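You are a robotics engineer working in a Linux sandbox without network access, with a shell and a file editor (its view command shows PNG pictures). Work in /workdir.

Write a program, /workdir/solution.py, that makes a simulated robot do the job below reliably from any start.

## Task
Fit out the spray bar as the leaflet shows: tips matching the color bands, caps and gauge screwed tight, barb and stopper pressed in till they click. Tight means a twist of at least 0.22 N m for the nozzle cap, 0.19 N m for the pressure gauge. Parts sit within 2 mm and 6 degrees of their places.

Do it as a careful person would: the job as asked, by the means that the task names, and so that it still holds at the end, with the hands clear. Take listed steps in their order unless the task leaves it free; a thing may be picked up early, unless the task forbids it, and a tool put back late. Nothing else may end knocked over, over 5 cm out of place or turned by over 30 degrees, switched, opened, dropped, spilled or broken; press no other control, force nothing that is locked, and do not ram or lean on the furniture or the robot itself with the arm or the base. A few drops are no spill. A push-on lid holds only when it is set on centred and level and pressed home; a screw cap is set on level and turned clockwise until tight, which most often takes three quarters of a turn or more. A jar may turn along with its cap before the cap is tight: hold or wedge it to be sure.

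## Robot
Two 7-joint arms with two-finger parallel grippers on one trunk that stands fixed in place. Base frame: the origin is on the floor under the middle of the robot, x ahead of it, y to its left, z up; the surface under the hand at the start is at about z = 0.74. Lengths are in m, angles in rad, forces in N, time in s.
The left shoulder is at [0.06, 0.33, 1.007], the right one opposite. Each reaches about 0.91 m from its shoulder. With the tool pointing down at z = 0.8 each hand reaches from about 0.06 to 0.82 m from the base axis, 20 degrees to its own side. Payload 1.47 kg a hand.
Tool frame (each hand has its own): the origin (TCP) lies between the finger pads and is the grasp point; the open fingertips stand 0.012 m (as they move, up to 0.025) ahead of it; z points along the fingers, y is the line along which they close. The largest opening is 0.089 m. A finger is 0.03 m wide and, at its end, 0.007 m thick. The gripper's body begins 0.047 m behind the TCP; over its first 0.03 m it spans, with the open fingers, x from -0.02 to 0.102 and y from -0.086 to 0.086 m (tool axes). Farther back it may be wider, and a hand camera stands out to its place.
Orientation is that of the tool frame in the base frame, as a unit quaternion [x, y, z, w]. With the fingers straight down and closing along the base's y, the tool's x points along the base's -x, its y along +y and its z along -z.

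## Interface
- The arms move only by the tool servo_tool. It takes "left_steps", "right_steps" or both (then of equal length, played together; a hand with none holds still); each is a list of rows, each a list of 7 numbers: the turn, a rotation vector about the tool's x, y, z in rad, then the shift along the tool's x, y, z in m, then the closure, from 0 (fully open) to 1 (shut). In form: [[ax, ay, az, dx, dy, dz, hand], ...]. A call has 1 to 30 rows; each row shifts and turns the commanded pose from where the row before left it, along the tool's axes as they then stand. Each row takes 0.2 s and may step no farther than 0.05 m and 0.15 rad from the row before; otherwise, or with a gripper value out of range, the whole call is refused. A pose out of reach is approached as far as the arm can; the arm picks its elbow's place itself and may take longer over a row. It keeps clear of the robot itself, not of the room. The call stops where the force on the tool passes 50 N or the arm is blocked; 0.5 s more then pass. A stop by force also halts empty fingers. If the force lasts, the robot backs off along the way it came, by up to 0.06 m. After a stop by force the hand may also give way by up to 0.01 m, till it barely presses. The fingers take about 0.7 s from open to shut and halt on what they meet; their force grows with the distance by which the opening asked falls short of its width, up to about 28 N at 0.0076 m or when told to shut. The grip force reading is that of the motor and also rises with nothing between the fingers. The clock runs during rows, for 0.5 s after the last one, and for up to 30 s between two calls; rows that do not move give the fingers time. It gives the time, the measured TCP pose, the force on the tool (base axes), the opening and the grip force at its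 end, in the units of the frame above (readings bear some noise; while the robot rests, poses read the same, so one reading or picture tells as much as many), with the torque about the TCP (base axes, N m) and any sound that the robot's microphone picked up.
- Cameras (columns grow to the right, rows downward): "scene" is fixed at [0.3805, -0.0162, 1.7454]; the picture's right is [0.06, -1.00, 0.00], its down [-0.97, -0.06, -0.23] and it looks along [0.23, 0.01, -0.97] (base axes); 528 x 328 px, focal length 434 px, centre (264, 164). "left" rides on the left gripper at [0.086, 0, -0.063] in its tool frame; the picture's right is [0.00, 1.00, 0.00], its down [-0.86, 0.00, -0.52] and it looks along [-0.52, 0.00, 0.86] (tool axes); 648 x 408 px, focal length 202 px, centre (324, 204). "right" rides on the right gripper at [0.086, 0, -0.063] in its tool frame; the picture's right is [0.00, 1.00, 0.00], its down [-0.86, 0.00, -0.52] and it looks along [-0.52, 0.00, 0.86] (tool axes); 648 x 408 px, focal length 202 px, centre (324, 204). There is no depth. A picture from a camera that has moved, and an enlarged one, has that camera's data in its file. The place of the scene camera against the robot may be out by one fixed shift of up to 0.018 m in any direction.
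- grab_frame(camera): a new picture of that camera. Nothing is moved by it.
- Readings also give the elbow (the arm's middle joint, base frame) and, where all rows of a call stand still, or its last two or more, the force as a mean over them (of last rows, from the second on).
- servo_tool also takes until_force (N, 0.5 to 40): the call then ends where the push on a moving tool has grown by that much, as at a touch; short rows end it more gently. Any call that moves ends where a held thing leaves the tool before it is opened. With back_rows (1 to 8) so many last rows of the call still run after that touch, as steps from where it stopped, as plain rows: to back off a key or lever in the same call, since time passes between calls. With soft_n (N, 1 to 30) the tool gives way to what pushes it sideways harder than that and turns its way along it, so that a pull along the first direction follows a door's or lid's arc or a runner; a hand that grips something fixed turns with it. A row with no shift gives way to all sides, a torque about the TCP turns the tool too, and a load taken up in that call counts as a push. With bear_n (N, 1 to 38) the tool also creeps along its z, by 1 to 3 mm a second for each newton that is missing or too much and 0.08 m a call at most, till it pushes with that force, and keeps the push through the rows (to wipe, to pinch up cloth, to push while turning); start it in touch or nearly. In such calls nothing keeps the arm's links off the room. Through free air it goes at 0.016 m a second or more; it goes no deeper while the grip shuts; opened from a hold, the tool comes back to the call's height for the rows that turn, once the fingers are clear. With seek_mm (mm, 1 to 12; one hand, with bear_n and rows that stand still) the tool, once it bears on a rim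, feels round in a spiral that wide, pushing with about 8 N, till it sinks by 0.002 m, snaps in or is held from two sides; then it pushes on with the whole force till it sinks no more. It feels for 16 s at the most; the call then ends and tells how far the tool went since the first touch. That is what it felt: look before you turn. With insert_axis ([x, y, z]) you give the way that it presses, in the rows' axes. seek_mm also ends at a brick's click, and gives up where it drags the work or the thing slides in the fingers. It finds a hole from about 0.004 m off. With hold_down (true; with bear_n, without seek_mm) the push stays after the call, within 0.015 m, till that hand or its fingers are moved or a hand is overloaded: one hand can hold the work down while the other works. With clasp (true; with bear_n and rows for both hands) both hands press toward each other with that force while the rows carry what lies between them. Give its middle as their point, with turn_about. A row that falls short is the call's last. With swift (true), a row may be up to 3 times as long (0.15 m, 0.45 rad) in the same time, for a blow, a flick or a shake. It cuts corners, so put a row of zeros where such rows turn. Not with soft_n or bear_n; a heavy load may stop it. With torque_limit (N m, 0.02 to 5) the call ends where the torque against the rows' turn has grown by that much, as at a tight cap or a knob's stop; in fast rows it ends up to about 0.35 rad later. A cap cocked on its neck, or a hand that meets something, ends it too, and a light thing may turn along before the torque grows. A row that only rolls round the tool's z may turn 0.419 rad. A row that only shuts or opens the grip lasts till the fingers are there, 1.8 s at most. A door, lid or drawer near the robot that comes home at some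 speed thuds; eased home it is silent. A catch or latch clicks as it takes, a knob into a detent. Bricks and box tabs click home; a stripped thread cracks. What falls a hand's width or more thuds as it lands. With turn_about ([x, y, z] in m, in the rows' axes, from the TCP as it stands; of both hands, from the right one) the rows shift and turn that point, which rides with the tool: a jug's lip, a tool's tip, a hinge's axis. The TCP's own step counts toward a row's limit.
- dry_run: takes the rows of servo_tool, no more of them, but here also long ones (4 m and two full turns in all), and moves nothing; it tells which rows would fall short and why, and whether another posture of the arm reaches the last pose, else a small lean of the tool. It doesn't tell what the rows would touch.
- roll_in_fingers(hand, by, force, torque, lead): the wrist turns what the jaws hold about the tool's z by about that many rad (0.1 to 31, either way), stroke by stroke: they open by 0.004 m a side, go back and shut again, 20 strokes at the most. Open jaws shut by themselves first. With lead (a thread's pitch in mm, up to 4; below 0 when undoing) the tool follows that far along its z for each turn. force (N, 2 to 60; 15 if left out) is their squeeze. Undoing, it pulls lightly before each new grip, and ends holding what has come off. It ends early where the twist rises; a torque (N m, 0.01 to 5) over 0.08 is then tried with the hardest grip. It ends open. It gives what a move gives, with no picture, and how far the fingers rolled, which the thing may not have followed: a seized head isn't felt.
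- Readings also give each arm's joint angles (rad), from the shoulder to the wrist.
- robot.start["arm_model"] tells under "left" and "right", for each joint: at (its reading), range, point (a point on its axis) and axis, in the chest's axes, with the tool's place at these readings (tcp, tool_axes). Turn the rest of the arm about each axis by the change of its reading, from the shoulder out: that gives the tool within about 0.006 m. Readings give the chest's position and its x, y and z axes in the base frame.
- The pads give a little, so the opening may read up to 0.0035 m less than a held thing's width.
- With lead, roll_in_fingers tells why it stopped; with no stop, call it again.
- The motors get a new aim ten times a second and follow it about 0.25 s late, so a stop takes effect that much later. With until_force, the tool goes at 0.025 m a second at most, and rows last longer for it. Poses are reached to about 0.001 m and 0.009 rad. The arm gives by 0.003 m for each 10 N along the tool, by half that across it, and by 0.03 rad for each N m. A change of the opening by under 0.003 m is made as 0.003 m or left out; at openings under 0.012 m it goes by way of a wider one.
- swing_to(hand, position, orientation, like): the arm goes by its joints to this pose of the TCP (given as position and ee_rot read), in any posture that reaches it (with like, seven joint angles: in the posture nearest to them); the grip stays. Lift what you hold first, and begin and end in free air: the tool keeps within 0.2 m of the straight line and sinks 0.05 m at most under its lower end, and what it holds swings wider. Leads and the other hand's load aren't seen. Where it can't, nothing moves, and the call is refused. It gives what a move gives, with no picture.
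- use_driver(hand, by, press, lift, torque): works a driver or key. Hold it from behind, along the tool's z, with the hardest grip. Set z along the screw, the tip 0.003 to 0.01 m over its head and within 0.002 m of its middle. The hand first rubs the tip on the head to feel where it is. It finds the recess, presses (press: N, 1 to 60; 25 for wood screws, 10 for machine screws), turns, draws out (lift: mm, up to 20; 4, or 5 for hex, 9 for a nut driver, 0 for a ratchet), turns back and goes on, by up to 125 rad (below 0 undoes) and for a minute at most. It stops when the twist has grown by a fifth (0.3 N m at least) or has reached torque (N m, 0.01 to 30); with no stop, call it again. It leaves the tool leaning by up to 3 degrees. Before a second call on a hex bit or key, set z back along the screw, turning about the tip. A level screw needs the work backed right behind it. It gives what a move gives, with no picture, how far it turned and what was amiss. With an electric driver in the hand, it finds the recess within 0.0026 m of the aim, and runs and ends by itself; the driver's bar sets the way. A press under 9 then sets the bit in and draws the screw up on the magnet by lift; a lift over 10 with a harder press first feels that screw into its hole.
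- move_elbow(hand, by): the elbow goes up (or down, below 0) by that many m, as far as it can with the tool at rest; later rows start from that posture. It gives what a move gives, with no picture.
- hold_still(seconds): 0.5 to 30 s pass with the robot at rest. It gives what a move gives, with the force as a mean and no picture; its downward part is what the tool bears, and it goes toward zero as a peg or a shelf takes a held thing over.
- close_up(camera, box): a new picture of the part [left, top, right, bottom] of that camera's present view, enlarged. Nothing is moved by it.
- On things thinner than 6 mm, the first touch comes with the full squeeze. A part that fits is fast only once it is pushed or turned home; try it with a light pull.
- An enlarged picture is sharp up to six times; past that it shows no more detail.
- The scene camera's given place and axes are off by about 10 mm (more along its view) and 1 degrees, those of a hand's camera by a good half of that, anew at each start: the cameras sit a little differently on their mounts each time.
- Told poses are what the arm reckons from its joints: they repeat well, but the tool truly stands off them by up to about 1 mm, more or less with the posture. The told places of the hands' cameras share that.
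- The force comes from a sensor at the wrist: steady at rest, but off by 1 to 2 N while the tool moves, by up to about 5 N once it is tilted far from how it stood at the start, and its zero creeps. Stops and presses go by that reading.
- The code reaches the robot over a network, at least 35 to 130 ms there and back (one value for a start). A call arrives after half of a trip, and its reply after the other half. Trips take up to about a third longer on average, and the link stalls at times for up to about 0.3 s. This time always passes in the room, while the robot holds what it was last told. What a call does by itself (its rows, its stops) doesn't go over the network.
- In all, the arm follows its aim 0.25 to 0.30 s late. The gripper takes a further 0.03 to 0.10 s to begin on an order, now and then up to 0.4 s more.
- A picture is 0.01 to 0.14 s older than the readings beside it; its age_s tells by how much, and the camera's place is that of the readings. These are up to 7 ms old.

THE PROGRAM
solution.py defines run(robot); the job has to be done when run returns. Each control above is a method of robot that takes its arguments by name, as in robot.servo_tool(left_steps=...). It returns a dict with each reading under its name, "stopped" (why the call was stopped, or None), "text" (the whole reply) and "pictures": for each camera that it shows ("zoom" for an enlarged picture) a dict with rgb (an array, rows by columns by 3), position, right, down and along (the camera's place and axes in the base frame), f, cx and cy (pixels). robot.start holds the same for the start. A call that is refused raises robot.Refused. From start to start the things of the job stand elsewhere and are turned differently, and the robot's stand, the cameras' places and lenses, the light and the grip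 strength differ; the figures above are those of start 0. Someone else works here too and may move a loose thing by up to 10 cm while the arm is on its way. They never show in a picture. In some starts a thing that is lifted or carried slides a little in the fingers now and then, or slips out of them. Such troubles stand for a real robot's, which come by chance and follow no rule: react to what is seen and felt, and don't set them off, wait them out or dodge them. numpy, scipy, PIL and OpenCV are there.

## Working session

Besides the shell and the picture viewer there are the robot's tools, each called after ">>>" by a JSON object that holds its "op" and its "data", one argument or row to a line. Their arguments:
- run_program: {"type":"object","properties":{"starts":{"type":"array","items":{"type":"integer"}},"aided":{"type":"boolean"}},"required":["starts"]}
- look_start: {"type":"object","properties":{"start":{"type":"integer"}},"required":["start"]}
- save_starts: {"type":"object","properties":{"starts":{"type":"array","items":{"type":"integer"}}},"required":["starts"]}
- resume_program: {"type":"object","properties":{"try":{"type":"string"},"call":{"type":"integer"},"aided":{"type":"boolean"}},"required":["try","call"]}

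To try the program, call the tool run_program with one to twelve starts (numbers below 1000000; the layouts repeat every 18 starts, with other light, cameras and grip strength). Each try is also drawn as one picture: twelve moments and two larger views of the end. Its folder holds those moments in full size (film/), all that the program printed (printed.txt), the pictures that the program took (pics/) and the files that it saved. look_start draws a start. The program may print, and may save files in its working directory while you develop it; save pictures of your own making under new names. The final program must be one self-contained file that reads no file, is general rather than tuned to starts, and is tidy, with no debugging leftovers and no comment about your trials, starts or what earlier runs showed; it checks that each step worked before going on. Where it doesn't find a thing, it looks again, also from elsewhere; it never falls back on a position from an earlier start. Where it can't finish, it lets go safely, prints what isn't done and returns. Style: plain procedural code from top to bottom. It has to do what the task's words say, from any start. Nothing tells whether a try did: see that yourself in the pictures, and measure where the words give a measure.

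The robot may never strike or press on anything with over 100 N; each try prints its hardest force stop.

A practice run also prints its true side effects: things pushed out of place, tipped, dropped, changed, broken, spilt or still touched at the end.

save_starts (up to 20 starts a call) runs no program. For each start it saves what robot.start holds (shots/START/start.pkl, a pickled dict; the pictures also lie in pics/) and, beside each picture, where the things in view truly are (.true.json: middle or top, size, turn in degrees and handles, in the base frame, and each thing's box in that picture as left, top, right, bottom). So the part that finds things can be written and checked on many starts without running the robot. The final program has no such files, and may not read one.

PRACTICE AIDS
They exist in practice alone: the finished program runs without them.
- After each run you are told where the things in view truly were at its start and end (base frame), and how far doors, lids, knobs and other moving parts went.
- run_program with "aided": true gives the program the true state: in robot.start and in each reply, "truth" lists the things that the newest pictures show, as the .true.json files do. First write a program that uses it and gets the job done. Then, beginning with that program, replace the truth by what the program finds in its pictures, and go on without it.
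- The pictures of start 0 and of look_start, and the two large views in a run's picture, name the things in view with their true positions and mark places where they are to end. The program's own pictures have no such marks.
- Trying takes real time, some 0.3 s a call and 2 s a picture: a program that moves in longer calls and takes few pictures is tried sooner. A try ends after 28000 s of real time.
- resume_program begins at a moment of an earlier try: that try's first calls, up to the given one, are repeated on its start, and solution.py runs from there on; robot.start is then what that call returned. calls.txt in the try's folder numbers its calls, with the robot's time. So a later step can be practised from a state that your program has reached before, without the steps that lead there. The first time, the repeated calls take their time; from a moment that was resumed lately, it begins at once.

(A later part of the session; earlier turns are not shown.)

>>> {"op": "run_program", "data": {
  "starts": [159,160,161,162,163,164,165,166,167,168,169,170]
}}

```text
start 159: the program ran to its end; ended at 1566 s after 1020 calls; force stops 0; side effects: none; picture: runs/055_start159/film.png
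truly, at the start (base frame, m): tip strainer middle [0.715, 0.205, 0.753], turned -153.0 degrees; tip gasket middle [0.59, 0.12, 0.757], turned -90.0 degrees; green spray tip middle [0.35, -0.053, 0.75], turned 31.0 degrees; tip strainer middle [0.607, -0.201, 0.753], turned 31.0 degrees; tip gasket middle [0.588, 0.053, 0.748], turned -91.0 degrees; yellow spray tip middle [0.513, -0.301, 0.75], turned -15.0 degrees; tip strainer middle [0.463, -0.17, 0.753], turned -76.0 degrees; tip gasket middle [0.59, 0.02, 0.757], turned -90.0 degrees; blue spray tip middle [0.668, -0.396, 0.75], turned 165.0 degrees; tip strainer middle [0.549, -0.074, 0.753], turned -33.0 degrees; tip gasket middle [0.59, -0.03, 0.757], turned -90.0 degrees; red spray tip middle [0.452, -0.025, 0.75], turned 79.0 degrees; nozzle cap middle [0.408, 0.188, 0.749], turned 31.0 degrees; nozzle cap middle [0.618, -0.26, 0.749], turned 56.0 degrees; nozzle cap middle [0.407, -0.347, 0.749], turned 48.0 degrees; nozzle cap middle [0.604, -0.091, 0.749], turned -167.0 degrees
truly, at the end (base frame, m): tip strainer middle [0.7, -0.11, 0.8], turned -174.0 degrees; tip gasket middle [0.7, -0.11, 0.815], turned -116.0 degrees; green spray tip middle [0.7, -0.11, 0.827], turned -112.0 degrees; tip strainer middle [0.7, -0.335, 0.8], turned -15.0 degrees; tip gasket middle [0.699, -0.335, 0.815], turned 180.0 degrees; yellow spray tip middle [0.7, -0.185, 0.827], turned 84.0 degrees; tip strainer middle [0.7, -0.26, 0.8], turned 15.0 degrees; tip gasket middle [0.701, -0.185, 0.815], turned -109.0 degrees; blue spray tip middle [0.7, -0.26, 0.827], turned 164.0 degrees; tip strainer middle [0.7, -0.185, 0.799], turned -28.0 degrees; tip gasket middle [0.7, -0.26, 0.815], turned -111.0 degrees; red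 spray tip middle [0.7, -0.335, 0.827], turned -33.0 degrees; nozzle cap middle [0.7, -0.11, 0.816], turned -9.0 degrees; nozzle cap middle [0.7, -0.26, 0.816], turned 97.0 degrees; nozzle cap middle [0.7, -0.335, 0.816], turned -112.0 degrees; nozzle cap middle [0.7, -0.185, 0.816], turned 179.0 degrees
The cap is tight: 0.36 N m after 398 degrees.
The cap is tight: 0.40 N m after 357 degrees.
The cap is tight: 0.29 N m after 361 degrees.
The cap is tight: 0.33 N m after 368 degrees.
The gauge is tight: 0.30 N m after 1065 degrees.
The barb has clicked home.
The stopper has clicked home.
All parts are fitted.

start 160: the program ran to its end; ended at 1689 s after 1091 calls; force stops 0; side effects: none; picture: runs/055_start160/film.png
truly, at the start (base frame, m): tip strainer middle [0.525, 0.132, 0.753], turned -14.0 degrees; tip gasket middle [0.64, 0.22, 0.757], turned -90.0 degrees; green spray tip middle [0.623, -0.326, 0.75], turned -102.0 degrees; tip strainer middle [0.685, 0.309, 0.753], turned 158.0 degrees; tip gasket middle [0.64, 0.17, 0.757], turned -90.0 degrees; yellow spray tip middle [0.77, 0.18, 0.75], turned 150.0 degrees; tip strainer middle [0.436, 0.134, 0.753], turned 77.0 degrees; tip gasket middle [0.64, 0.12, 0.757], turned -90.0 degrees; blue spray tip middle [0.676, -0.127, 0.75], turned 174.0 degrees; tip strainer middle [0.715, -0.055, 0.753], turned 5.0 degrees; tip gasket middle [0.64, 0.07, 0.757], turned -90.0 degrees; red spray tip middle [0.697, 0.063, 0.75], turned -134.0 degrees; nozzle cap middle [0.633, -0.04, 0.749], turned -170.0 degrees; nozzle cap middle [0.607, -0.112, 0.749], turned -162.0 degrees; nozzle cap middle [0.504, -0.173, 0.749], turned -135.0 degrees; nozzle cap middle [0.57, -0.179, 0.749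], turned -67.0 degrees
truly, at the end (base frame, m): tip strainer middle [0.75, -0.085, 0.8], turned -37.0 degrees; tip gasket middle [0.75, -0.01, 0.815], turned -110.0 degrees; green spray tip middle [0.75, -0.01, 0.827], turned -125.0 degrees; tip strainer middle [0.75, -0.235, 0.8], turned -112.0 degrees; tip gasket middle [0.75, -0.085, 0.815], turned -110.0 degrees; yellow spray tip middle [0.75, -0.085, 0.827], turned 76.0 degrees; tip strainer middle [0.75, -0.01, 0.8], turned 61.0 degrees; tip gasket middle [0.75, -0.16, 0.815], turned -120.0 degrees; blue spray tip middle [0.75, -0.16, 0.827], turned 162.0 degrees; tip strainer middle [0.75, -0.16, 0.799], turned -2.0 degrees; tip gasket middle [0.75, -0.235, 0.815], turned -113.0 degrees; red spray tip middle [0.75, -0.235, 0.827], turned -137.0 degrees; nozzle cap middle [0.75, -0.01, 0.816], turned 178.0 degrees; nozzle cap middle [0.75, -0.085, 0.816], turned -162.0 degrees; nozzle cap middle [0.75, -0.16, 0.816], turned -60.0 degrees; nozzle cap middle [0.75, -0.235, 0.816], turned -17.0 degrees
The strainer is not fitted yet: the strainer is not where it was seen.
The cap is tight: 0.34 N m after 373 degrees.
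The cap is tight: 0.30 N m after 367 degrees.
The cap is tight: 0.43 N m after 359 degrees.
The cap is tight: 0.32 N m after 371 degrees.
The gauge is tight: 0.32 N m after 1073 degrees.
The barb has clicked home.
The stopper has clicked home.
All parts are fitted.

start 161: the program ran to its end; ended at 1530 s after 1054 calls; force stops 0; side effects: none; picture: runs/055_start161/film.png
truly, at the start (base frame, m): tip strainer middle [0.557, -0.009, 0.753], turned -10.0 degrees; tip gasket middle [0.59, 0.32, 0.757], turned -90.0 degrees; green spray tip middle [0.547, -0.054, 0.75], turned 44.0 degrees; tip strainer middle [0.505, -0.052, 0.753], turned 80.0 degrees; tip gasket middle [0.59, 0.27, 0.757], turned -90.0 degrees; yellow spray tip middle [0.57, -0.108, 0.75], turned -5.0 degrees; tip strainer middle [0.524, 0.407, 0.753], turned 84.0 degrees; tip gasket middle [0.59, 0.22, 0.757], turned -90.0 degrees; blue spray tip middle [0.452, 0.082, 0.75], turned 88.0 degrees; tip strainer middle [0.467, 0.378, 0.753], turned -153.0 degrees; tip gasket middle [0.59, 0.17, 0.757], turned -90.0 degrees; red spray tip middle [0.397, -0.014, 0.75], turned -142.0 degrees; nozzle cap middle [0.751, 0.23, 0.749], turned -100.0 degrees; nozzle cap middle [0.671, 0.364, 0.749], turned -16.0 degrees; nozzle cap middle [0.635, 0.08, 0.749], turned -99.0 degrees; nozzle cap middle [0.493, -0.111, 0.749], turned -6.0 degrees
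truly, at the end (base frame, m): tip strainer middle [0.7, -0.06, 0.799], turned -10.0 degrees; tip gasket middle [0.7, 0.09, 0.815], turned -55.0 degrees; green spray tip middle [0.7, 0.09, 0.827], turned 83.0 degrees; tip strainer middle [0.7, -0.135, 0.8], turned 131.0 degrees; tip gasket middle [0.701, 0.015, 0.815], turned -112.0 degrees; yellow spray tip middle [0.7, 0.015, 0.827], turned 44.0 degrees; tip strainer middle [0.7, 0.09, 0.8], turned 147.0 degrees; tip gasket middle [0.7, -0.06, 0.815], turned -121.0 degrees; blue spray tip middle [0.7, -0.06, 0.827], turned 27.0 degrees; tip strainer middle [0.7, 0.015, 0.799], turned 173.0 degrees; tip gasket middle [0.7, -0.135, 0.815], turned -111.0 degrees; red spray tip middle [0.7, -0.135, 0.827], turned -74.0 degrees; nozzle cap middle [0.7, 0.015, 0.816], turned -136.0 degrees; nozzle cap middle [0.7, 0.09, 0.816], turned -37.0 degrees; nozzle cap middle [0.7, -0.06, 0.816], turned -110.0 degrees; nozzle cap middle [0.7, -0.135, 0.816], turned 5.0 degrees
The cap is tight: 0.31 N m after 362 degrees.
The cap is not fitted yet: the jaws did not shut on the cap.
The cap is tight: 0.42 N m after 360 degrees.
The cap is tight: 0.39 N m after 369 degrees.
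The cap is tight: 0.29 N m after 374 degrees.
The gauge is tight: 0.37 N m after 1075 degrees.
The barb has clicked home.
The stopper has clicked home.
All parts are fitted.

start 162: the program ran to its end; ended at 1592 s after 1071 calls; force stops 0; side effects: none; picture: runs/055_start162/film.png
truly, at the start (base frame, m): tip strainer middle [0.646, 0.282, 0.753], turned 162.0 degrees; tip gasket middle [0.59, 0.32, 0.757], turned -90.0 degrees; green spray tip middle [0.619, 0.116, 0.75], turned -31.0 degrees; tip strainer middle [0.475, 0.124, 0.753], turned 178.0 degrees; tip gasket middle [0.59, 0.27, 0.757], turned -90.0 degrees; yellow spray tip middle [0.655, -0.155, 0.75], turned -9.0 degrees; tip strainer middle [0.589, -0.012, 0.753], turned 110.0 degrees; tip gasket middle [0.59, 0.22, 0.757], turned -90.0 degrees; blue spray tip middle [0.609, -0.277, 0.75], turned -86.0 degrees; tip strainer middle [0.393, 0.159, 0.753], turned 21.0 degrees; tip gasket middle [0.59, 0.17, 0.757], turned -90.0 degrees; red spray tip middle [0.551, 0.058, 0.75], turned 166.0 degrees; nozzle cap middle [0.575, -0.066, 0.749], turned -137.0 degrees; nozzle cap middle [0.66, 0.033, 0.749], turned -124.0 degrees; nozzle cap middle [0.74, -0.181, 0.749], turned -105.0 degrees; nozzle cap middle [0.414, -0.31, 0.749], turned 156.0 degrees
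truly, at the end (base frame, m): tip strainer middle [0.7, 0.09, 0.8], turned 146.0 degrees; tip gasket middle [0.7, 0.09, 0.815], turned -53.0 degrees; green spray tip middle [0.7, 0.09, 0.827], turned -43.0 degrees; tip strainer middle [0.7, -0.06, 0.8], turned 144.0 degrees; tip gasket middle [0.7, 0.015, 0.815], turned -112.0 degrees; yellow spray tip middle [0.7, 0.015, 0.827], turned 12.0 degrees; tip strainer middle [0.7, -0.135, 0.799], turned 94.0 degrees; tip gasket middle [0.7, -0.06, 0.815], turned -122.0 degrees; blue spray tip middle [0.7, -0.06, 0.827], turned -118.0 degrees; tip strainer middle [0.7, 0.015, 0.8], turned -3.0 degrees; tip gasket middle [0.7, -0.135, 0.815], turned -114.0 degrees; red spray tip middle [0.7, -0.135, 0.827], turned 143.0 degrees; nozzle cap middle [0.7, 0.015, 0.816], turned -138.0 degrees; nozzle cap middle [0.7, 0.09, 0.816], turned -96.0 degrees; nozzle cap middle [0.7, -0.06, 0.816], turned -77.0 degrees; nozzle cap middle [0.7, -0.135, 0.816], turned 174.0 degrees
The cap is tight: 0.29 N m after 367 degrees.
The cap is tight: 0.34 N m after 363 degrees.
The cap is tight: 0.30 N m after 359 degrees.
The cap is tight: 0.36 N m after 377 degrees.
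The gauge is tight: 0.37 N m after 1081 degrees.
The barb has clicked home.
The stopper has clicked home.
All parts are fitted.

start 163: the program ran to its end; ended at 1834 s after 1267 calls; force stops 0; side effects: none; picture: runs/055_start163/film.png
truly, at the start (base frame, m): tip strainer middle [0.46, 0.206, 0.753], turned -135.0 degrees; tip gasket middle [0.59, 0.27, 0.757], turned -90.0 degrees; green spray tip middle [0.668, -0.299, 0.75], turned 133.0 degrees; tip strainer middle [0.455, 0.393, 0.753], turned -94.0 degrees; tip gasket middle [0.59, 0.22, 0.757], turned -90.0 degrees; yellow spray tip middle [0.596, -0.002, 0.75], turned -78.0 degrees; tip strainer middle [0.443, 0.025, 0.753], turned -95.0 degrees; tip gasket middle [0.587, 0.145, 0.748], turned -94.0 degrees; blue spray tip middle [0.485, 0.022, 0.75], turned 100.0 degrees; tip strainer middle [0.603, -0.179, 0.753], turned 138.0 degrees; tip gasket middle [0.59, 0.12, 0.757], turned -90.0 degrees; red spray tip middle [0.627, -0.284, 0.75], turned -70.0 degrees; nozzle cap middle [0.735, -0.22, 0.749], turned -162.0 degrees; nozzle cap middle [0.67, 0.281, 0.749], turned 33.0 degrees; nozzle cap middle [0.38, -0.194, 0.749], turned -102.0 degrees; nozzle cap middle [0.47, -0.055, 0.749], turned -165.0 degrees
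truly, at the end (base frame, m): tip strainer middle [0.7, -0.035, 0.8], turned -170.0 degrees; tip gasket middle [0.699, 0.04, 0.815], turned -115.0 degrees; green spray tip middle [0.7, 0.04, 0.827], turned -90.0 degrees; tip strainer middle [0.7, 0.04, 0.8], turned -9.0 degrees; tip gasket middle [0.7, -0.034, 0.815], turned -122.0 degrees; yellow spray tip middle [0.7, -0.035, 0.827], turned -92.0 degrees; tip strainer middle [0.7, -0.185, 0.799], turned -171.0 degrees; tip gasket middle [0.7, -0.11, 0.815], turned -164.0 degrees; blue spray tip middle [0.7, -0.11, 0.827], turned 129.0 degrees; tip strainer middle [0.7, -0.11, 0.799], turned 75.0 degrees; tip gasket middle [0.7, -0.185, 0.815], turned -123.0 degrees; red spray tip middle [0.7, -0.185, 0.827], turned -90.0 degrees; nozzle cap middle [0.7, 0.04, 0.816], turned 12.0 degrees; nozzle cap middle [0.7, -0.11, 0.816], turned -76.0 degrees; nozzle cap middle [0.7, -0.035, 0.816], turned -132.0 degrees; hose barb middle [0.7, 0.185, 0.817], turned -169.0 degrees
The strainer is not fitted yet: the strainer is not where it was seen.
The strainer is not fitted yet: the right arm stopped on its way: stopped in row 8 (right hand): the held thing left the tool; the commanded pose is now the measured one.
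The cap is tight: 0.29 N m after 372 degrees.
The cap is not fitted yet: the left arm stopped on its way: stopped in row 14 (left hand): the held thing left the tool; the commanded pose is now the measured one.
The cap is tight: 0.35 N m after 376 degrees.
The cap is tight: 0.55 N m after 361 degrees.
The cap is not fitted yet: the right arm stopped on its way: stopped in row 12 (right hand): the held thing left the tool; the commanded pose is now the measured one.
The cap is tight: 0.38 N m after 357 degrees.
The gauge is tight: 0.31 N m after 1068 degrees.
The barb has clicked home.
The stopper has clicked home.
All parts are fitted.

start 164: the program ran to its end; ended at 1694 s after 1088 calls; force stops 0; side effects: none; picture: runs/055_start164/film.png
truly, at the start (base frame, m): tip strainer middle [0.428, -0.003, 0.753], turned -140.0 degrees; tip gasket middle [0.64, 0.22, 0.757], turned -90.0 degrees; green spray tip middle [0.595, -0.093, 0.75], turned 56.0 degrees; tip strainer middle [0.603, 0.133, 0.753], turned -91.0 degrees; tip gasket middle [0.64, 0.17, 0.757], turned -90.0 degrees; yellow spray tip middle [0.609, 0.343, 0.75], turned 11.0 degrees; tip strainer middle [0.498, 0.175, 0.753], turned -131.0 degrees; tip gasket middle [0.64, 0.12, 0.757], turned -90.0 degrees; blue spray tip middle [0.607, -0.015, 0.75], turned -178.0 degrees; tip strainer middle [0.769, 0.184, 0.753], turned 23.0 degrees; tip gasket middle [0.64, 0.07, 0.757], turned -90.0 degrees; red spray tip middle [0.646, -0.075, 0.75], turned 79.0 degrees; nozzle cap middle [0.519, -0.2, 0.749], turned -18.0 degrees; nozzle cap middle [0.689, -0.276, 0.749], turned -79.0 degrees; nozzle cap middle [0.617, -0.227, 0.749], turned -43.0 degrees; nozzle cap middle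 [0.48, -0.388, 0.749], turned 149.0 degrees
truly, at the end (base frame, m): tip strainer middle [0.75, -0.235, 0.799], turned 113.0 degrees; tip gasket middle [0.749, -0.01, 0.815], turned -113.0 degrees; green spray tip middle [0.75, -0.01, 0.827], turned 21.0 degrees; tip strainer middle [0.75, -0.16, 0.8], turned -119.0 degrees; tip gasket middle [0.75, -0.085, 0.815], turned -101.0 degrees; yellow spray tip middle [0.75, -0.085, 0.827], turned -20.0 degrees; tip strainer middle [0.75, -0.085, 0.8], turned -157.0 degrees; tip gasket middle [0.75, -0.16, 0.815], turned -132.0 degrees; blue spray tip middle [0.75, -0.16, 0.827], turned 158.0 degrees; tip strainer middle [0.75, -0.01, 0.8], turned -66.0 degrees; tip gasket middle [0.75, -0.235, 0.815], turned -110.0 degrees; red spray tip middle [0.75, -0.235, 0.827], turned 67.0 degrees; nozzle cap middle [0.75, -0.01, 0.816], turned 1.0 degrees; nozzle cap middle [0.75, -0.16, 0.816], turned -81.0 degrees; nozzle cap middle [0.75, -0.085, 0.816], turned -3.0 degrees; nozzle cap middle [0.75, -0.235, 0.816], turned -36.0 degrees
The cap is tight: 0.33 N m after 373 degrees.
The cap is tight: 0.33 N m after 374 degrees.
The cap is tight: 0.30 N m after 375 degrees.
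The cap is not fitted yet: the right arm stopped on its way: stopped in row 10 (right hand): the held thing left the tool; the commanded pose is now the measured one.
The cap is tight: 0.39 N m after 361 degrees.
The gauge is tight: 0.35 N m after 1075 degrees.
The barb has clicked home.
The stopper has clicked home.
All parts are fitted.

start 165: the program ran to its end; ended at 1701 s after 1164 calls; force stops 0; side effects: none; picture: runs/055_start165/film.png
truly, at the start (base frame, m): tip strainer middle [0.44, 0.059, 0.753], turned 179.0 degrees; tip gasket middle [0.59, 0.12, 0.757], turned -90.0 degrees; green spray tip middle [0.635, -0.416, 0.75], turned -43.0 degrees; tip strainer middle [0.58, -0.141, 0.753], turned 83.0 degrees; tip gasket middle [0.595, 0.087, 0.748], turned -89.0 degrees; yellow spray tip middle [0.37, -0.054, 0.75], turned 148.0 degrees; tip strainer middle [0.649, -0.216, 0.753], turned 147.0 degrees; tip gasket middle [0.59, 0.02, 0.757], turned -90.0 degrees; blue spray tip middle [0.662, -0.124, 0.75], turned 64.0 degrees; tip strainer middle [0.437, -0.361, 0.753], turned -60.0 degrees; tip gasket middle [0.591, -0.043, 0.753], turned -102.0 degrees; red spray tip middle [0.449, -0.178, 0.75], turned 133.0 degrees; nozzle cap middle [0.732, 0.137, 0.749], turned 24.0 degrees; nozzle cap middle [0.657, -0.363, 0.749], turned -63.0 degrees; nozzle cap middle [0.678, -0.519, 0.749], turned -93.0 degrees; nozzle cap middle [0.519, -0.175, 0.749], turned -166.0 degrees
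truly, at the end (base frame, m): tip strainer middle [0.7, -0.11, 0.799], turned 103.0 degrees; tip gasket middle [0.7, -0.11, 0.815], turned -113.0 degrees; green spray tip middle [0.7, -0.11, 0.827], turned -16.0 degrees; tip strainer middle [0.7, -0.185, 0.8], turned 82.0 degrees; tip gasket middle [0.701, -0.335, 0.815], turned 178.0 degrees; yellow spray tip middle [0.7, -0.185, 0.827], turned -132.0 degrees; tip strainer middle [0.7, -0.26, 0.8], turned 150.0 degrees; tip gasket middle [0.7, -0.26, 0.815], turned -109.0 degrees; blue spray tip middle [0.7, -0.26, 0.827], turned 62.0 degrees; tip strainer middle [0.7, -0.335, 0.8], turned 166.0 degrees; tip gasket middle [0.7, -0.185, 0.815], turned -5.0 degrees; red spray tip middle [0.7, -0.335, 0.827], turned -136.0 degrees; nozzle cap middle [0.7, -0.11, 0.816], turned 3.0 degrees; nozzle cap middle [0.7, -0.26, 0.816], turned -55.0 degrees; nozzle cap middle [0.7, -0.335, 0.816], turned -78.0 degrees; nozzle cap middle [0.7, -0.185, 0.816], turned -97.0 degrees
The gasket is not fitted yet: the right arm stopped on its way: stopped in row 5 (right hand): the held thing left the tool; the commanded pose is now the measured one.
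The gasket is not fitted yet: the left arm stopped on its way: stopped in row 16 (left hand): the held thing left the tool; the commanded pose is now the measured one.
The cap is not fitted yet: the cap is not where it was seen.
The cap is tight: 0.42 N m after 372 degrees.
The cap is tight: 0.29 N m after 362 degrees.
The cap is tight: 0.30 N m after 363 degrees.
The cap is tight: 0.38 N m after 362 degrees.
The gauge is tight: 0.35 N m after 1080 degrees.
The barb has clicked home.
The stopper has clicked home.
All parts are fitted.

start 166: the program ran to its end; ended at 1479 s after 997 calls; force stops 0; side effects: none; picture: runs/055_start166/film.png
truly, at the start (base frame, m): tip strainer middle [0.728, 0.3, 0.753], turned 90.0 degrees; tip gasket middle [0.64, 0.27, 0.757], turned -90.0 degrees; green spray tip middle [0.699, 0.12, 0.75], turned 131.0 degrees; tip strainer middle [0.696, -0.008, 0.753], turned 94.0 degrees; tip gasket middle [0.64, 0.22, 0.757], turned -90.0 degrees; yellow spray tip middle [0.696, 0.226, 0.75], turned -102.0 degrees; tip strainer middle [0.423, 0.302, 0.753], turned 77.0 degrees; tip gasket middle [0.64, 0.17, 0.757], turned -90.0 degrees; blue spray tip middle [0.658, -0.095, 0.75], turned -37.0 degrees; tip strainer middle [0.575, 0.044, 0.753], turned 90.0 degrees; tip gasket middle [0.64, 0.12, 0.757], turned -90.0 degrees; red spray tip middle [0.677, 0.059, 0.75], turned 92.0 degrees; nozzle cap middle [0.429, 0.053, 0.749], turned -101.0 degrees; nozzle cap middle [0.516, 0.005, 0.749], turned 83.0 degrees; nozzle cap middle [0.49, -0.313, 0.749], turned -86.0 degrees; nozzle cap middle [0.605, -0.082, 0.749], turned 45.0 degrees
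truly, at the end (base frame, m): tip strainer middle [0.75, -0.035, 0.8], turned 60.0 degrees; tip gasket middle [0.75, 0.04, 0.815], turned -97.0 degrees; green spray tip middle [0.75, 0.04, 0.827], turned 149.0 degrees; tip strainer middle [0.75, -0.185, 0.8], turned 71.0 degrees; tip gasket middle [0.75, -0.035, 0.815], turned -109.0 degrees; yellow spray tip middle [0.75, -0.035, 0.827], turned -123.0 degrees; tip strainer middle [0.75, 0.04, 0.8], turned 45.0 degrees; tip gasket middle [0.75, -0.11, 0.815], turned -101.0 degrees; blue spray tip middle [0.75, -0.11, 0.827], turned -29.0 degrees; tip strainer middle [0.75, -0.11, 0.799], turned 73.0 degrees; tip gasket middle [0.75, -0.185, 0.815], turned -122.0 degrees; red spray tip middle [0.75, -0.185, 0.827], turned 71.0 degrees; nozzle cap middle [0.75, 0.04, 0.816], turned -62.0 degrees; nozzle cap middle [0.75, -0.035, 0.816], turned 33.0 degrees; nozzle cap middle [0.75, -0.185, 0.816], turned 19.0 degrees; nozzle cap middle [0.75, -0.11, 0.816], turned 42.0 degrees
The cap is tight: 0.30 N m after 361 degrees.
The cap is tight: 0.32 N m after 362 degrees.
The cap is tight: 0.43 N m after 358 degrees.
The cap is tight: 0.35 N m after 372 degrees.
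The gauge is tight: 0.26 N m after 1049 degrees.
The barb has clicked home.
The stopper has clicked home.
All parts are fitted.

start 167: the program ran to its end; ended at 1767 s after 1127 calls; force stops 0; side effects: none; picture: runs/055_start167/film.png
truly, at the start (base frame, m): tip strainer middle [0.668, 0.366, 0.753], turned 147.0 degrees; tip gasket middle [0.59, 0.27, 0.757], turned -90.0 degrees; green spray tip middle [0.582, -0.401, 0.75], turned -69.0 degrees; tip strainer middle [0.728, 0.152, 0.753], turned 110.0 degrees; tip gasket middle [0.596, 0.235, 0.748], turned -94.0 degrees; yellow spray tip middle [0.415, 0.085, 0.75], turned 106.0 degrees; tip strainer middle [0.441, 0.013, 0.753], turned -180.0 degrees; tip gasket middle [0.587, 0.153, 0.748], turned -91.0 degrees; blue spray tip middle [0.628, 0.048, 0.75], turned 49.0 degrees; tip strainer middle [0.49, -0.215, 0.753], turned 66.0 degrees; tip gasket middle [0.59, 0.12, 0.757], turned -90.0 degrees; red spray tip middle [0.557, -0.076, 0.75], turned -49.0 degrees; nozzle cap middle [0.574, -0.023, 0.749], turned -113.0 degrees; nozzle cap middle [0.704, -0.312, 0.749], turned -140.0 degrees; nozzle cap middle [0.497, -0.111, 0.749], turned 109.0 degrees; nozzle cap middle [0.502, -0.05, 0.749], turned 109.0 degrees
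truly, at the end (base frame, m): tip strainer middle [0.7, 0.04, 0.799], turned 121.0 degrees; tip gasket middle [0.701, 0.04, 0.815], turned -113.0 degrees; green spray tip middle [0.7, 0.04, 0.827], turned -91.0 degrees; tip gasket middle [0.7, -0.035, 0.815], turned -127.0 degrees; yellow spray tip middle [0.7, -0.035, 0.827], turned 122.0 degrees; tip strainer middle [0.7, -0.035, 0.8], turned 117.0 degrees; tip gasket middle [0.7, -0.185, 0.815], turned -171.0 degrees; blue spray tip middle [0.7, -0.11, 0.827], turned 38.0 degrees; tip strainer middle [0.7, -0.11, 0.799], turned 98.0 degrees; tip gasket middle [0.7, -0.11, 0.815], turned -110.0 degrees; red spray tip middle [0.7, -0.185, 0.827], turned -113.0 degrees; nozzle cap middle [0.7, 0.04, 0.816], turned -114.0 degrees; nozzle cap middle [0.7, -0.185, 0.816], turned -52.0 degrees; nozzle cap middle [0.7, -0.11, 0.816], turned 127.0 degrees; nozzle cap middle [0.7, -0.035, 0.816], turned 117.0 degrees; hose barb middle [0.7, 0.185, 0.817], turned -169.0 degrees
The cap is tight: 0.51 N m after 376 degrees.
The cap is tight: 0.40 N m after 381 degrees.
The cap is tight: 0.35 N m after 368 degrees.
The cap is tight: 0.34 N m after 377 degrees.
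The gauge is not fitted yet: the gauge is no longer on its port.
The gauge is tight: 0.34 N m after 1073 degrees.
The barb has clicked home.
The stopper has clicked home.
All parts are fitted.

start 168: the program ran to its end; ended at 1596 s after 1076 calls; force stops 0; side effects: none; picture: runs/055_start168/film.png
truly, at the start (base frame, m): tip strainer middle [0.523, 0.065, 0.753], turned 131.0 degrees; tip gasket middle [0.589, 0.333, 0.753], turned -102.0 degrees; green spray tip middle [0.631, -0.056, 0.75], turned -106.0 degrees; tip strainer middle [0.554, 0.308, 0.753], turned -178.0 degrees; tip gasket middle [0.595, 0.285, 0.748], turned -95.0 degrees; yellow spray tip middle [0.612, -0.127, 0.75], turned 89.0 degrees; tip strainer middle [0.523, 0.112, 0.753], turned 152.0 degrees; tip gasket middle [0.591, 0.237, 0.748], turned -78.0 degrees; blue spray tip middle [0.444, 0.042, 0.75], turned 9.0 degrees; tip strainer middle [0.416, 0.283, 0.753], turned 115.0 degrees; tip gasket middle [0.59, 0.17, 0.757], turned -90.0 degrees; red spray tip middle [0.568, 0.06, 0.75], turned 177.0 degrees; nozzle cap middle [0.75, 0.246, 0.749], turned 131.0 degrees; nozzle cap middle [0.446, 0.204, 0.749], turned -132.0 degrees; nozzle cap middle [0.553, -0.011, 0.749], turned 100.0 degrees; nozzle cap middle [0.456, -0.379, 0.749], turned -47.0 degrees
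truly, at the end (base frame, m): tip strainer middle [0.7, -0.135, 0.8], turned 105.0 degrees; tip gasket middle [0.7, 0.09, 0.815], turned 144.0 degrees; green spray tip middle [0.7, 0.09, 0.827], turned -107.0 degrees; tip strainer middle [0.7, 0.09, 0.8], turned -119.0 degrees; tip gasket middle [0.701, 0.015, 0.815], turned 173.0 degrees; yellow spray tip middle [0.7, 0.015, 0.827], turned 104.0 degrees; tip strainer middle [0.7, -0.06, 0.8], turned 132.0 degrees; tip gasket middle [0.7, -0.135, 0.815], turned -128.0 degrees; blue spray tip middle [0.7, -0.06, 0.827], turned -71.0 degrees; tip strainer middle [0.7, 0.015, 0.8], turned 76.0 degrees; tip gasket middle [0.7, -0.06, 0.815], turned -62.0 degrees; red spray tip middle [0.7, -0.135, 0.827], turned 154.0 degrees; nozzle cap middle [0.7, 0.09, 0.816], turned 100.0 degrees; nozzle cap middle [0.7, 0.015, 0.816], turned -151.0 degrees; nozzle cap middle [0.7, -0.06, 0.816], turned 93.0 degrees; nozzle cap middle [0.7, -0.135, 0.816], turned -28.0 degrees
The cap is tight: 0.34 N m after 364 degrees.
The cap is tight: 0.33 N m after 404 degrees.
The cap is tight: 0.31 N m after 366 degrees.
The cap is tight: 0.32 N m after 372 degrees.
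The gauge is tight: 0.36 N m after 1079 degrees.
The barb has clicked home.
The stopper has clicked home.
All parts are fitted.

start 169: the program ran to its end; ended at 1454 s after 1000 calls; force stops 0; side effects: none; picture: runs/055_start169/film.png
truly, at the start (base frame, m): tip strainer middle [0.381, 0.036, 0.753], turned 125.0 degrees; tip gasket middle [0.596, 0.333, 0.753], turned -75.0 degrees; green spray tip middle [0.46, -0.103, 0.75], turned -15.0 degrees; tip strainer middle [0.586, 0.395, 0.753], turned 31.0 degrees; tip gasket middle [0.59, 0.27, 0.757], turned -90.0 degrees; yellow spray tip middle [0.562, 0.107, 0.75], turned 58.0 degrees; tip strainer middle [0.369, -0.012, 0.753], turned -134.0 degrees; tip gasket middle [0.59, 0.22, 0.757], turned -90.0 degrees; blue spray tip middle [0.608, 0.091, 0.75], turned 65.0 degrees; tip strainer middle [0.45, 0.37, 0.753], turned -83.0 degrees; tip gasket middle [0.59, 0.17, 0.757], turned -90.0 degrees; red spray tip middle [0.589, -0.046, 0.75], turned 106.0 degrees; nozzle cap middle [0.666, 0.249, 0.749], turned -136.0 degrees; nozzle cap middle [0.531, -0.004, 0.749], turned -172.0 degrees; nozzle cap middle [0.626, -0.291, 0.749], turned -164.0 degrees; nozzle cap middle [0.648, -0.024, 0.749], turned -46.0 degrees
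truly, at the end (base frame, m): tip gasket middle [0.7, 0.09, 0.815], turned -178.0 degrees; green spray tip middle [0.7, 0.09, 0.827], turned 13.0 degrees; tip strainer middle [0.7, 0.09, 0.8], turned 59.0 degrees; tip gasket middle [0.701, 0.015, 0.815], turned -114.0 degrees; yellow spray tip middle [0.7, 0.015, 0.827], turned 97.0 degrees; tip gasket middle [0.7, -0.06, 0.815], turned -123.0 degrees; blue spray tip middle [0.7, -0.06, 0.827], turned 55.0 degrees; tip strainer middle [0.7, 0.015, 0.799], turned -124.0 degrees; tip gasket middle [0.7, -0.135, 0.815], turned -113.0 degrees; red spray tip middle [0.7, -0.135, 0.827], turned 104.0 degrees; nozzle cap middle [0.7, 0.09, 0.816], turned -146.0 degrees; nozzle cap middle [0.7, 0.015, 0.816], turned -164.0 degrees; nozzle cap middle [0.7, -0.135, 0.816], turned -117.0 degrees; nozzle cap middle [0.7, -0.06, 0.816], turned -77.0 degrees; hose barb middle [0.7, 0.235, 0.817], turned -175.0 degrees; flush stopper middle [0.7, -0.2, 0.804], turned 134.0 degrees
The cap is tight: 0.29 N m after 364 degrees.
The cap is tight: 0.41 N m after 360 degrees.
The cap is tight: 0.32 N m after 361 degrees.
The cap is tight: 0.31 N m after 363 degrees.
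The gauge is tight: 0.36 N m after 1082 degrees.
The barb has clicked home.
The stopper has clicked home.
All parts are fitted.

start 170: the program ran to its end; ended at 1835 s after 1148 calls; force stops 1, the hardest at 50 N; side effects: none; picture: runs/055_start170/film.png
truly, at the start (base frame, m): tip strainer middle [0.47, 0.239, 0.753], turned 96.0 degrees; tip gasket middle [0.64, 0.27, 0.757], turned -90.0 degrees; green spray tip middle [0.472, 0.113, 0.75], turned 144.0 degrees; tip strainer middle [0.665, -0.031, 0.753], turned -53.0 degrees; tip gasket middle [0.64, 0.22, 0.757], turned -90.0 degrees; yellow spray tip middle [0.512, 0.059, 0.75], turned -19.0 degrees; tip strainer middle [0.797, -0.01, 0.753], turned 180.0 degrees; tip gasket middle [0.64, 0.17, 0.757], turned -90.0 degrees; blue spray tip middle [0.621, -0.093, 0.75], turned 109.0 degrees; tip strainer middle [0.705, -0.128, 0.753], turned -31.0 degrees; tip gasket middle [0.64, 0.12, 0.757], turned -90.0 degrees; red spray tip middle [0.385, 0.096, 0.75], turned 26.0 degrees; nozzle cap middle [0.689, 0.04, 0.749], turned -127.0 degrees; nozzle cap middle [0.716, -0.019, 0.749], turned 95.0 degrees; nozzle cap middle [0.644, -0.265, 0.749], turned -51.0 degrees; nozzle cap middle [0.627, 0.028, 0.749], turned -59.0 degrees
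truly, at the end (base frame, m): tip strainer middle [0.75, 0.04, 0.8], turned 72.0 degrees; tip gasket middle [0.75, 0.04, 0.815], turned -100.0 degrees; green spray tip middle [0.75, 0.04, 0.827], turned 120.0 degrees; tip strainer middle [0.75, -0.185, 0.8], turned -98.0 degrees; tip gasket middle [0.749, -0.035, 0.815], turned -108.0 degrees; yellow spray tip middle [0.75, -0.035, 0.827], turned -44.0 degrees; tip strainer middle [0.75, -0.11, 0.8], turned -174.0 degrees; tip gasket middle [0.75, -0.11, 0.815], turned -100.0 degrees; blue spray tip middle [0.75, -0.11, 0.827], turned 107.0 degrees; tip strainer middle [0.75, -0.035, 0.799], turned -41.0 degrees; tip gasket middle [0.75, -0.185, 0.815], turned -120.0 degrees; red spray tip middle [0.75, -0.185, 0.827], turned 36.0 degrees; nozzle cap middle [0.75, 0.04, 0.816], turned -130.0 degrees; nozzle cap middle [0.75, -0.185, 0.816], turned 105.0 degrees; nozzle cap middle [0.75, -0.11, 0.816], turned -41.0 degrees; nozzle cap middle [0.75, -0.035, 0.816], turned -71.0 degrees
The strainer is not fitted yet: the strainer is not where it was seen.
The cap is tight: 0.32 N m after 378 degrees.
The cap is tight: 0.38 N m after 376 degrees.
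The cap is tight: 0.39 N m after 375 degrees.
The cap is tight: 0.30 N m after 371 degrees.
The gauge is tight: 0.85 N m after 1077 degrees.
The barb has clicked home.
The stopper has clicked home.
All parts are fitted.
```

```bash
cd /workdir && cmp solution.py dev/final_055.py && python3 dev/endpics.py 055; ls runs/055_start170 runs/055_start170/film; cat dev/endpics.py; cat dev/fp.py
```

```text
runs/055_start170:
calls.txt
film
film.png
pics
printed.txt
solution.py

runs/055_start170/film:
00_0s.png
01_46s.png
02_97s.png
03_169s.png
04_276s.png
05_459s.png
06_630s.png
07_821s.png
08_1011s.png
09_1252s.png
10_1540s.png
11_1835s.png
import cv2,glob,json,numpy as np,os,sys
ims=[]
for d in sorted(glob.glob('/workdir/runs/%s_*'%sys.argv[1])):
    fs=sorted(glob.glob(d+'/pics/*zoom.png'),key=lambda f:int(os.path.basename(f).split('_')[0]))
    def ground(f,z=0.81):
        j=json.load(open(f[:-3]+'json')); im=cv2.imread(f); h,w=im.shape[:2]
        r=np.array(j['along'])+np.array(j['right'])*(w/2-j['cx'])/j['f']+np.array(j['down'])*(h/2-j['cy'])/j['f']; p=np.array(j['position'])
        return p+r*(z-p[2])/r[2],j['f']
    last,_=ground(fs[-1]); pick=None
    for f in fs[::-1]:
        g,foc=ground(f)
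        if foc>1000 and abs(g[0]-last[0])<0.03 and abs(g[1]-last[1]-0.435)<0.03: pick=f; break
    for f in (pick,fs[-1]):
        im=cv2.resize(cv2.imread(f),(324,204),interpolation=cv2.INTER_AREA) if f else np.zeros((204,324,3),np.uint8)
        cv2.putText(im,d.split('start')[-1],(4,18),0,0.6,(0,255,255),2); ims.append(im)
ims+=[ims[0]*0]*(-len(ims)%4)
cv2.imwrite('/workdir/v/a.png',np.vstack([np.hstack(ims[i:i+4]) for i in range(0,len(ims),4)]))
import cv2,glob,json,numpy as np,os,sys
d,a,b=sys.argv[1],int(sys.argv[2]),int(sys.argv[3]); cols=int(sys.argv[4]) if len(sys.argv)>4 else 6
fs=[f for f in sorted(glob.glob(d+'/pics/*zoom.png'),key=lambda f:int(os.path.basename(f).split('_')[0])) if a<=int(os.path.basename(f).split('_')[0])<=b]
w=1296//cols; ims=[]
for f in fs:
    j=json.load(open(f[:-3]+'json'))
    if len(sys.argv)>5 and j['f']<400: continue
    im=cv2.resize(cv2.imread(f),(w,w*408//648),interpolation=cv2.INTER_AREA); cv2.putText(im,os.path.basename(f).split('_')[0]+' %d,%d'%tuple(np.array(j['position'][:2])*1e3),(2,12),0,0.42,(0,255,255),1); ims.append(im)
ims+=[ims[0]*0]*(-len(ims)%cols)
cv2.imwrite('/workdir/v/a.png',np.vstack([np.hstack(ims[i:i+cols]) for i in range(0,len(ims),cols)]))
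```

View /workdir/v/a.png

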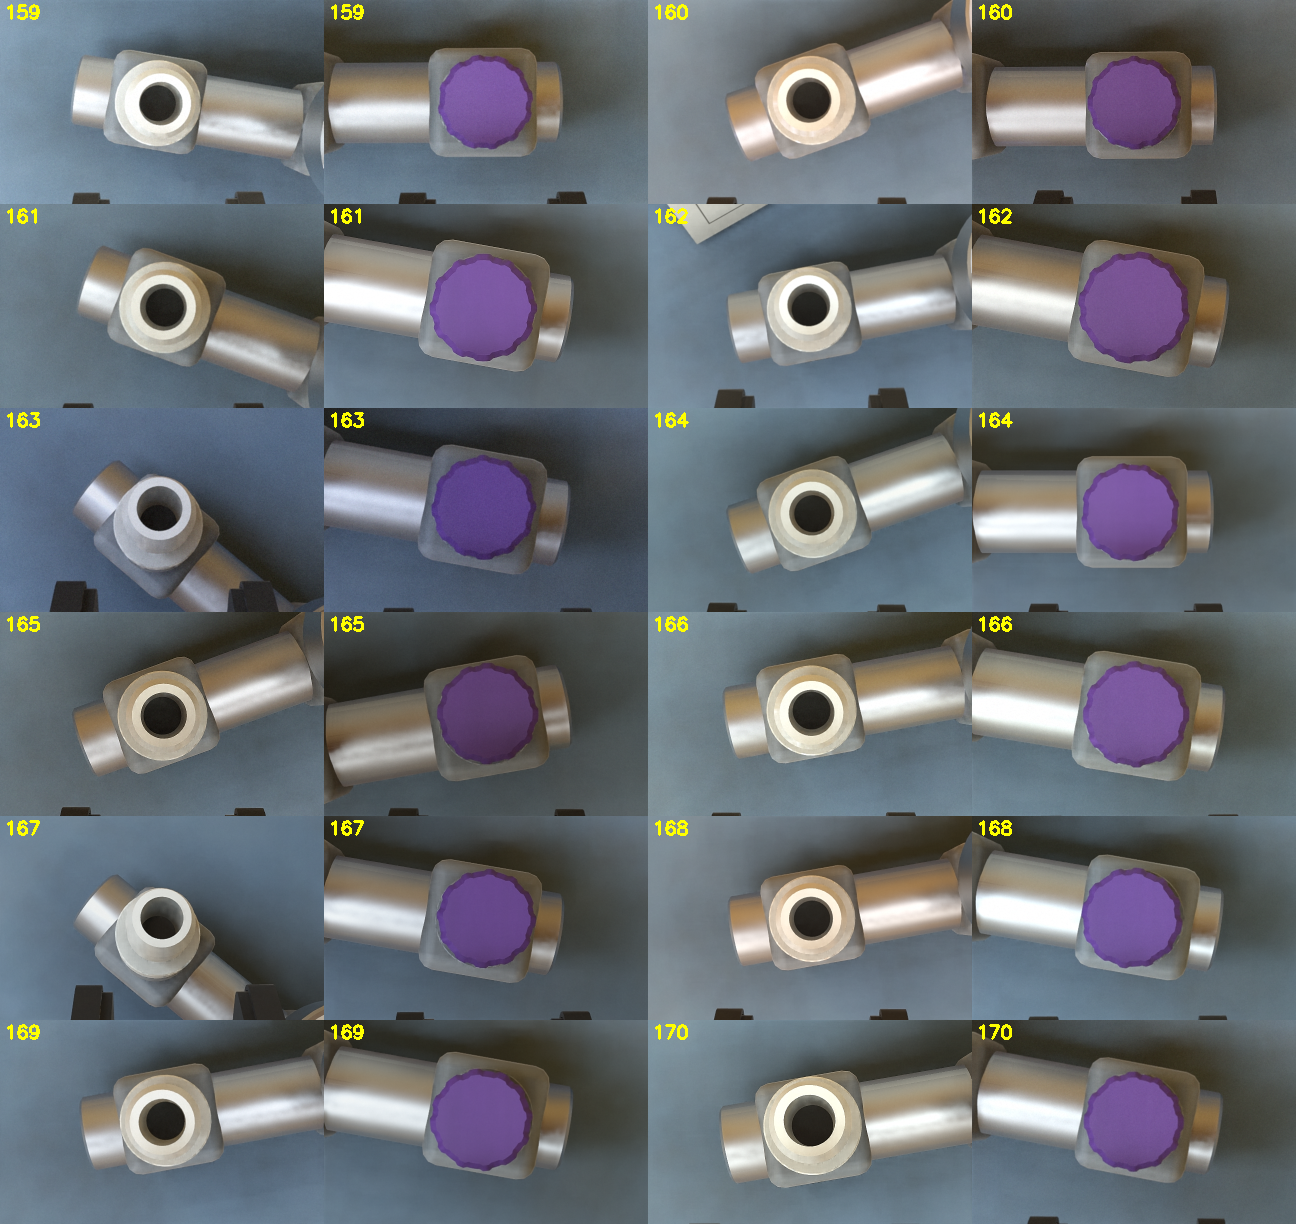

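```bash
cd /workdir && python3 - <<'E'
import cv2,glob,numpy as np
ims=[]
for d in sorted(glob.glob('runs/055_*')):
    im=cv2.imread(glob.glob(d+'/film/11_*')[0]); print(im.shape,end=' ')
    h,w=im.shape[:2]; im=cv2.resize(im,(528,int(528*h/w)),interpolation=cv2.INTER_AREA)
    cv2.putText(im,d[-3:],(4,20),0,0.7,(0,255,255),2); ims.append(im)
cv2.imwrite('v/a.png',np.vstack([np.hstack(ims[i:i+3]) for i in range(0,12,3)]))
E
```

```text
(400, 640, 3) (400, 640, 3) (400, 640, 3) (400, 640, 3) (400, 640, 3) (400, 640, 3) (400, 640, 3) (400, 640, 3) (400, 640, 3) (400, 640, 3) (400, 640, 3) (400, 640, 3) 
```

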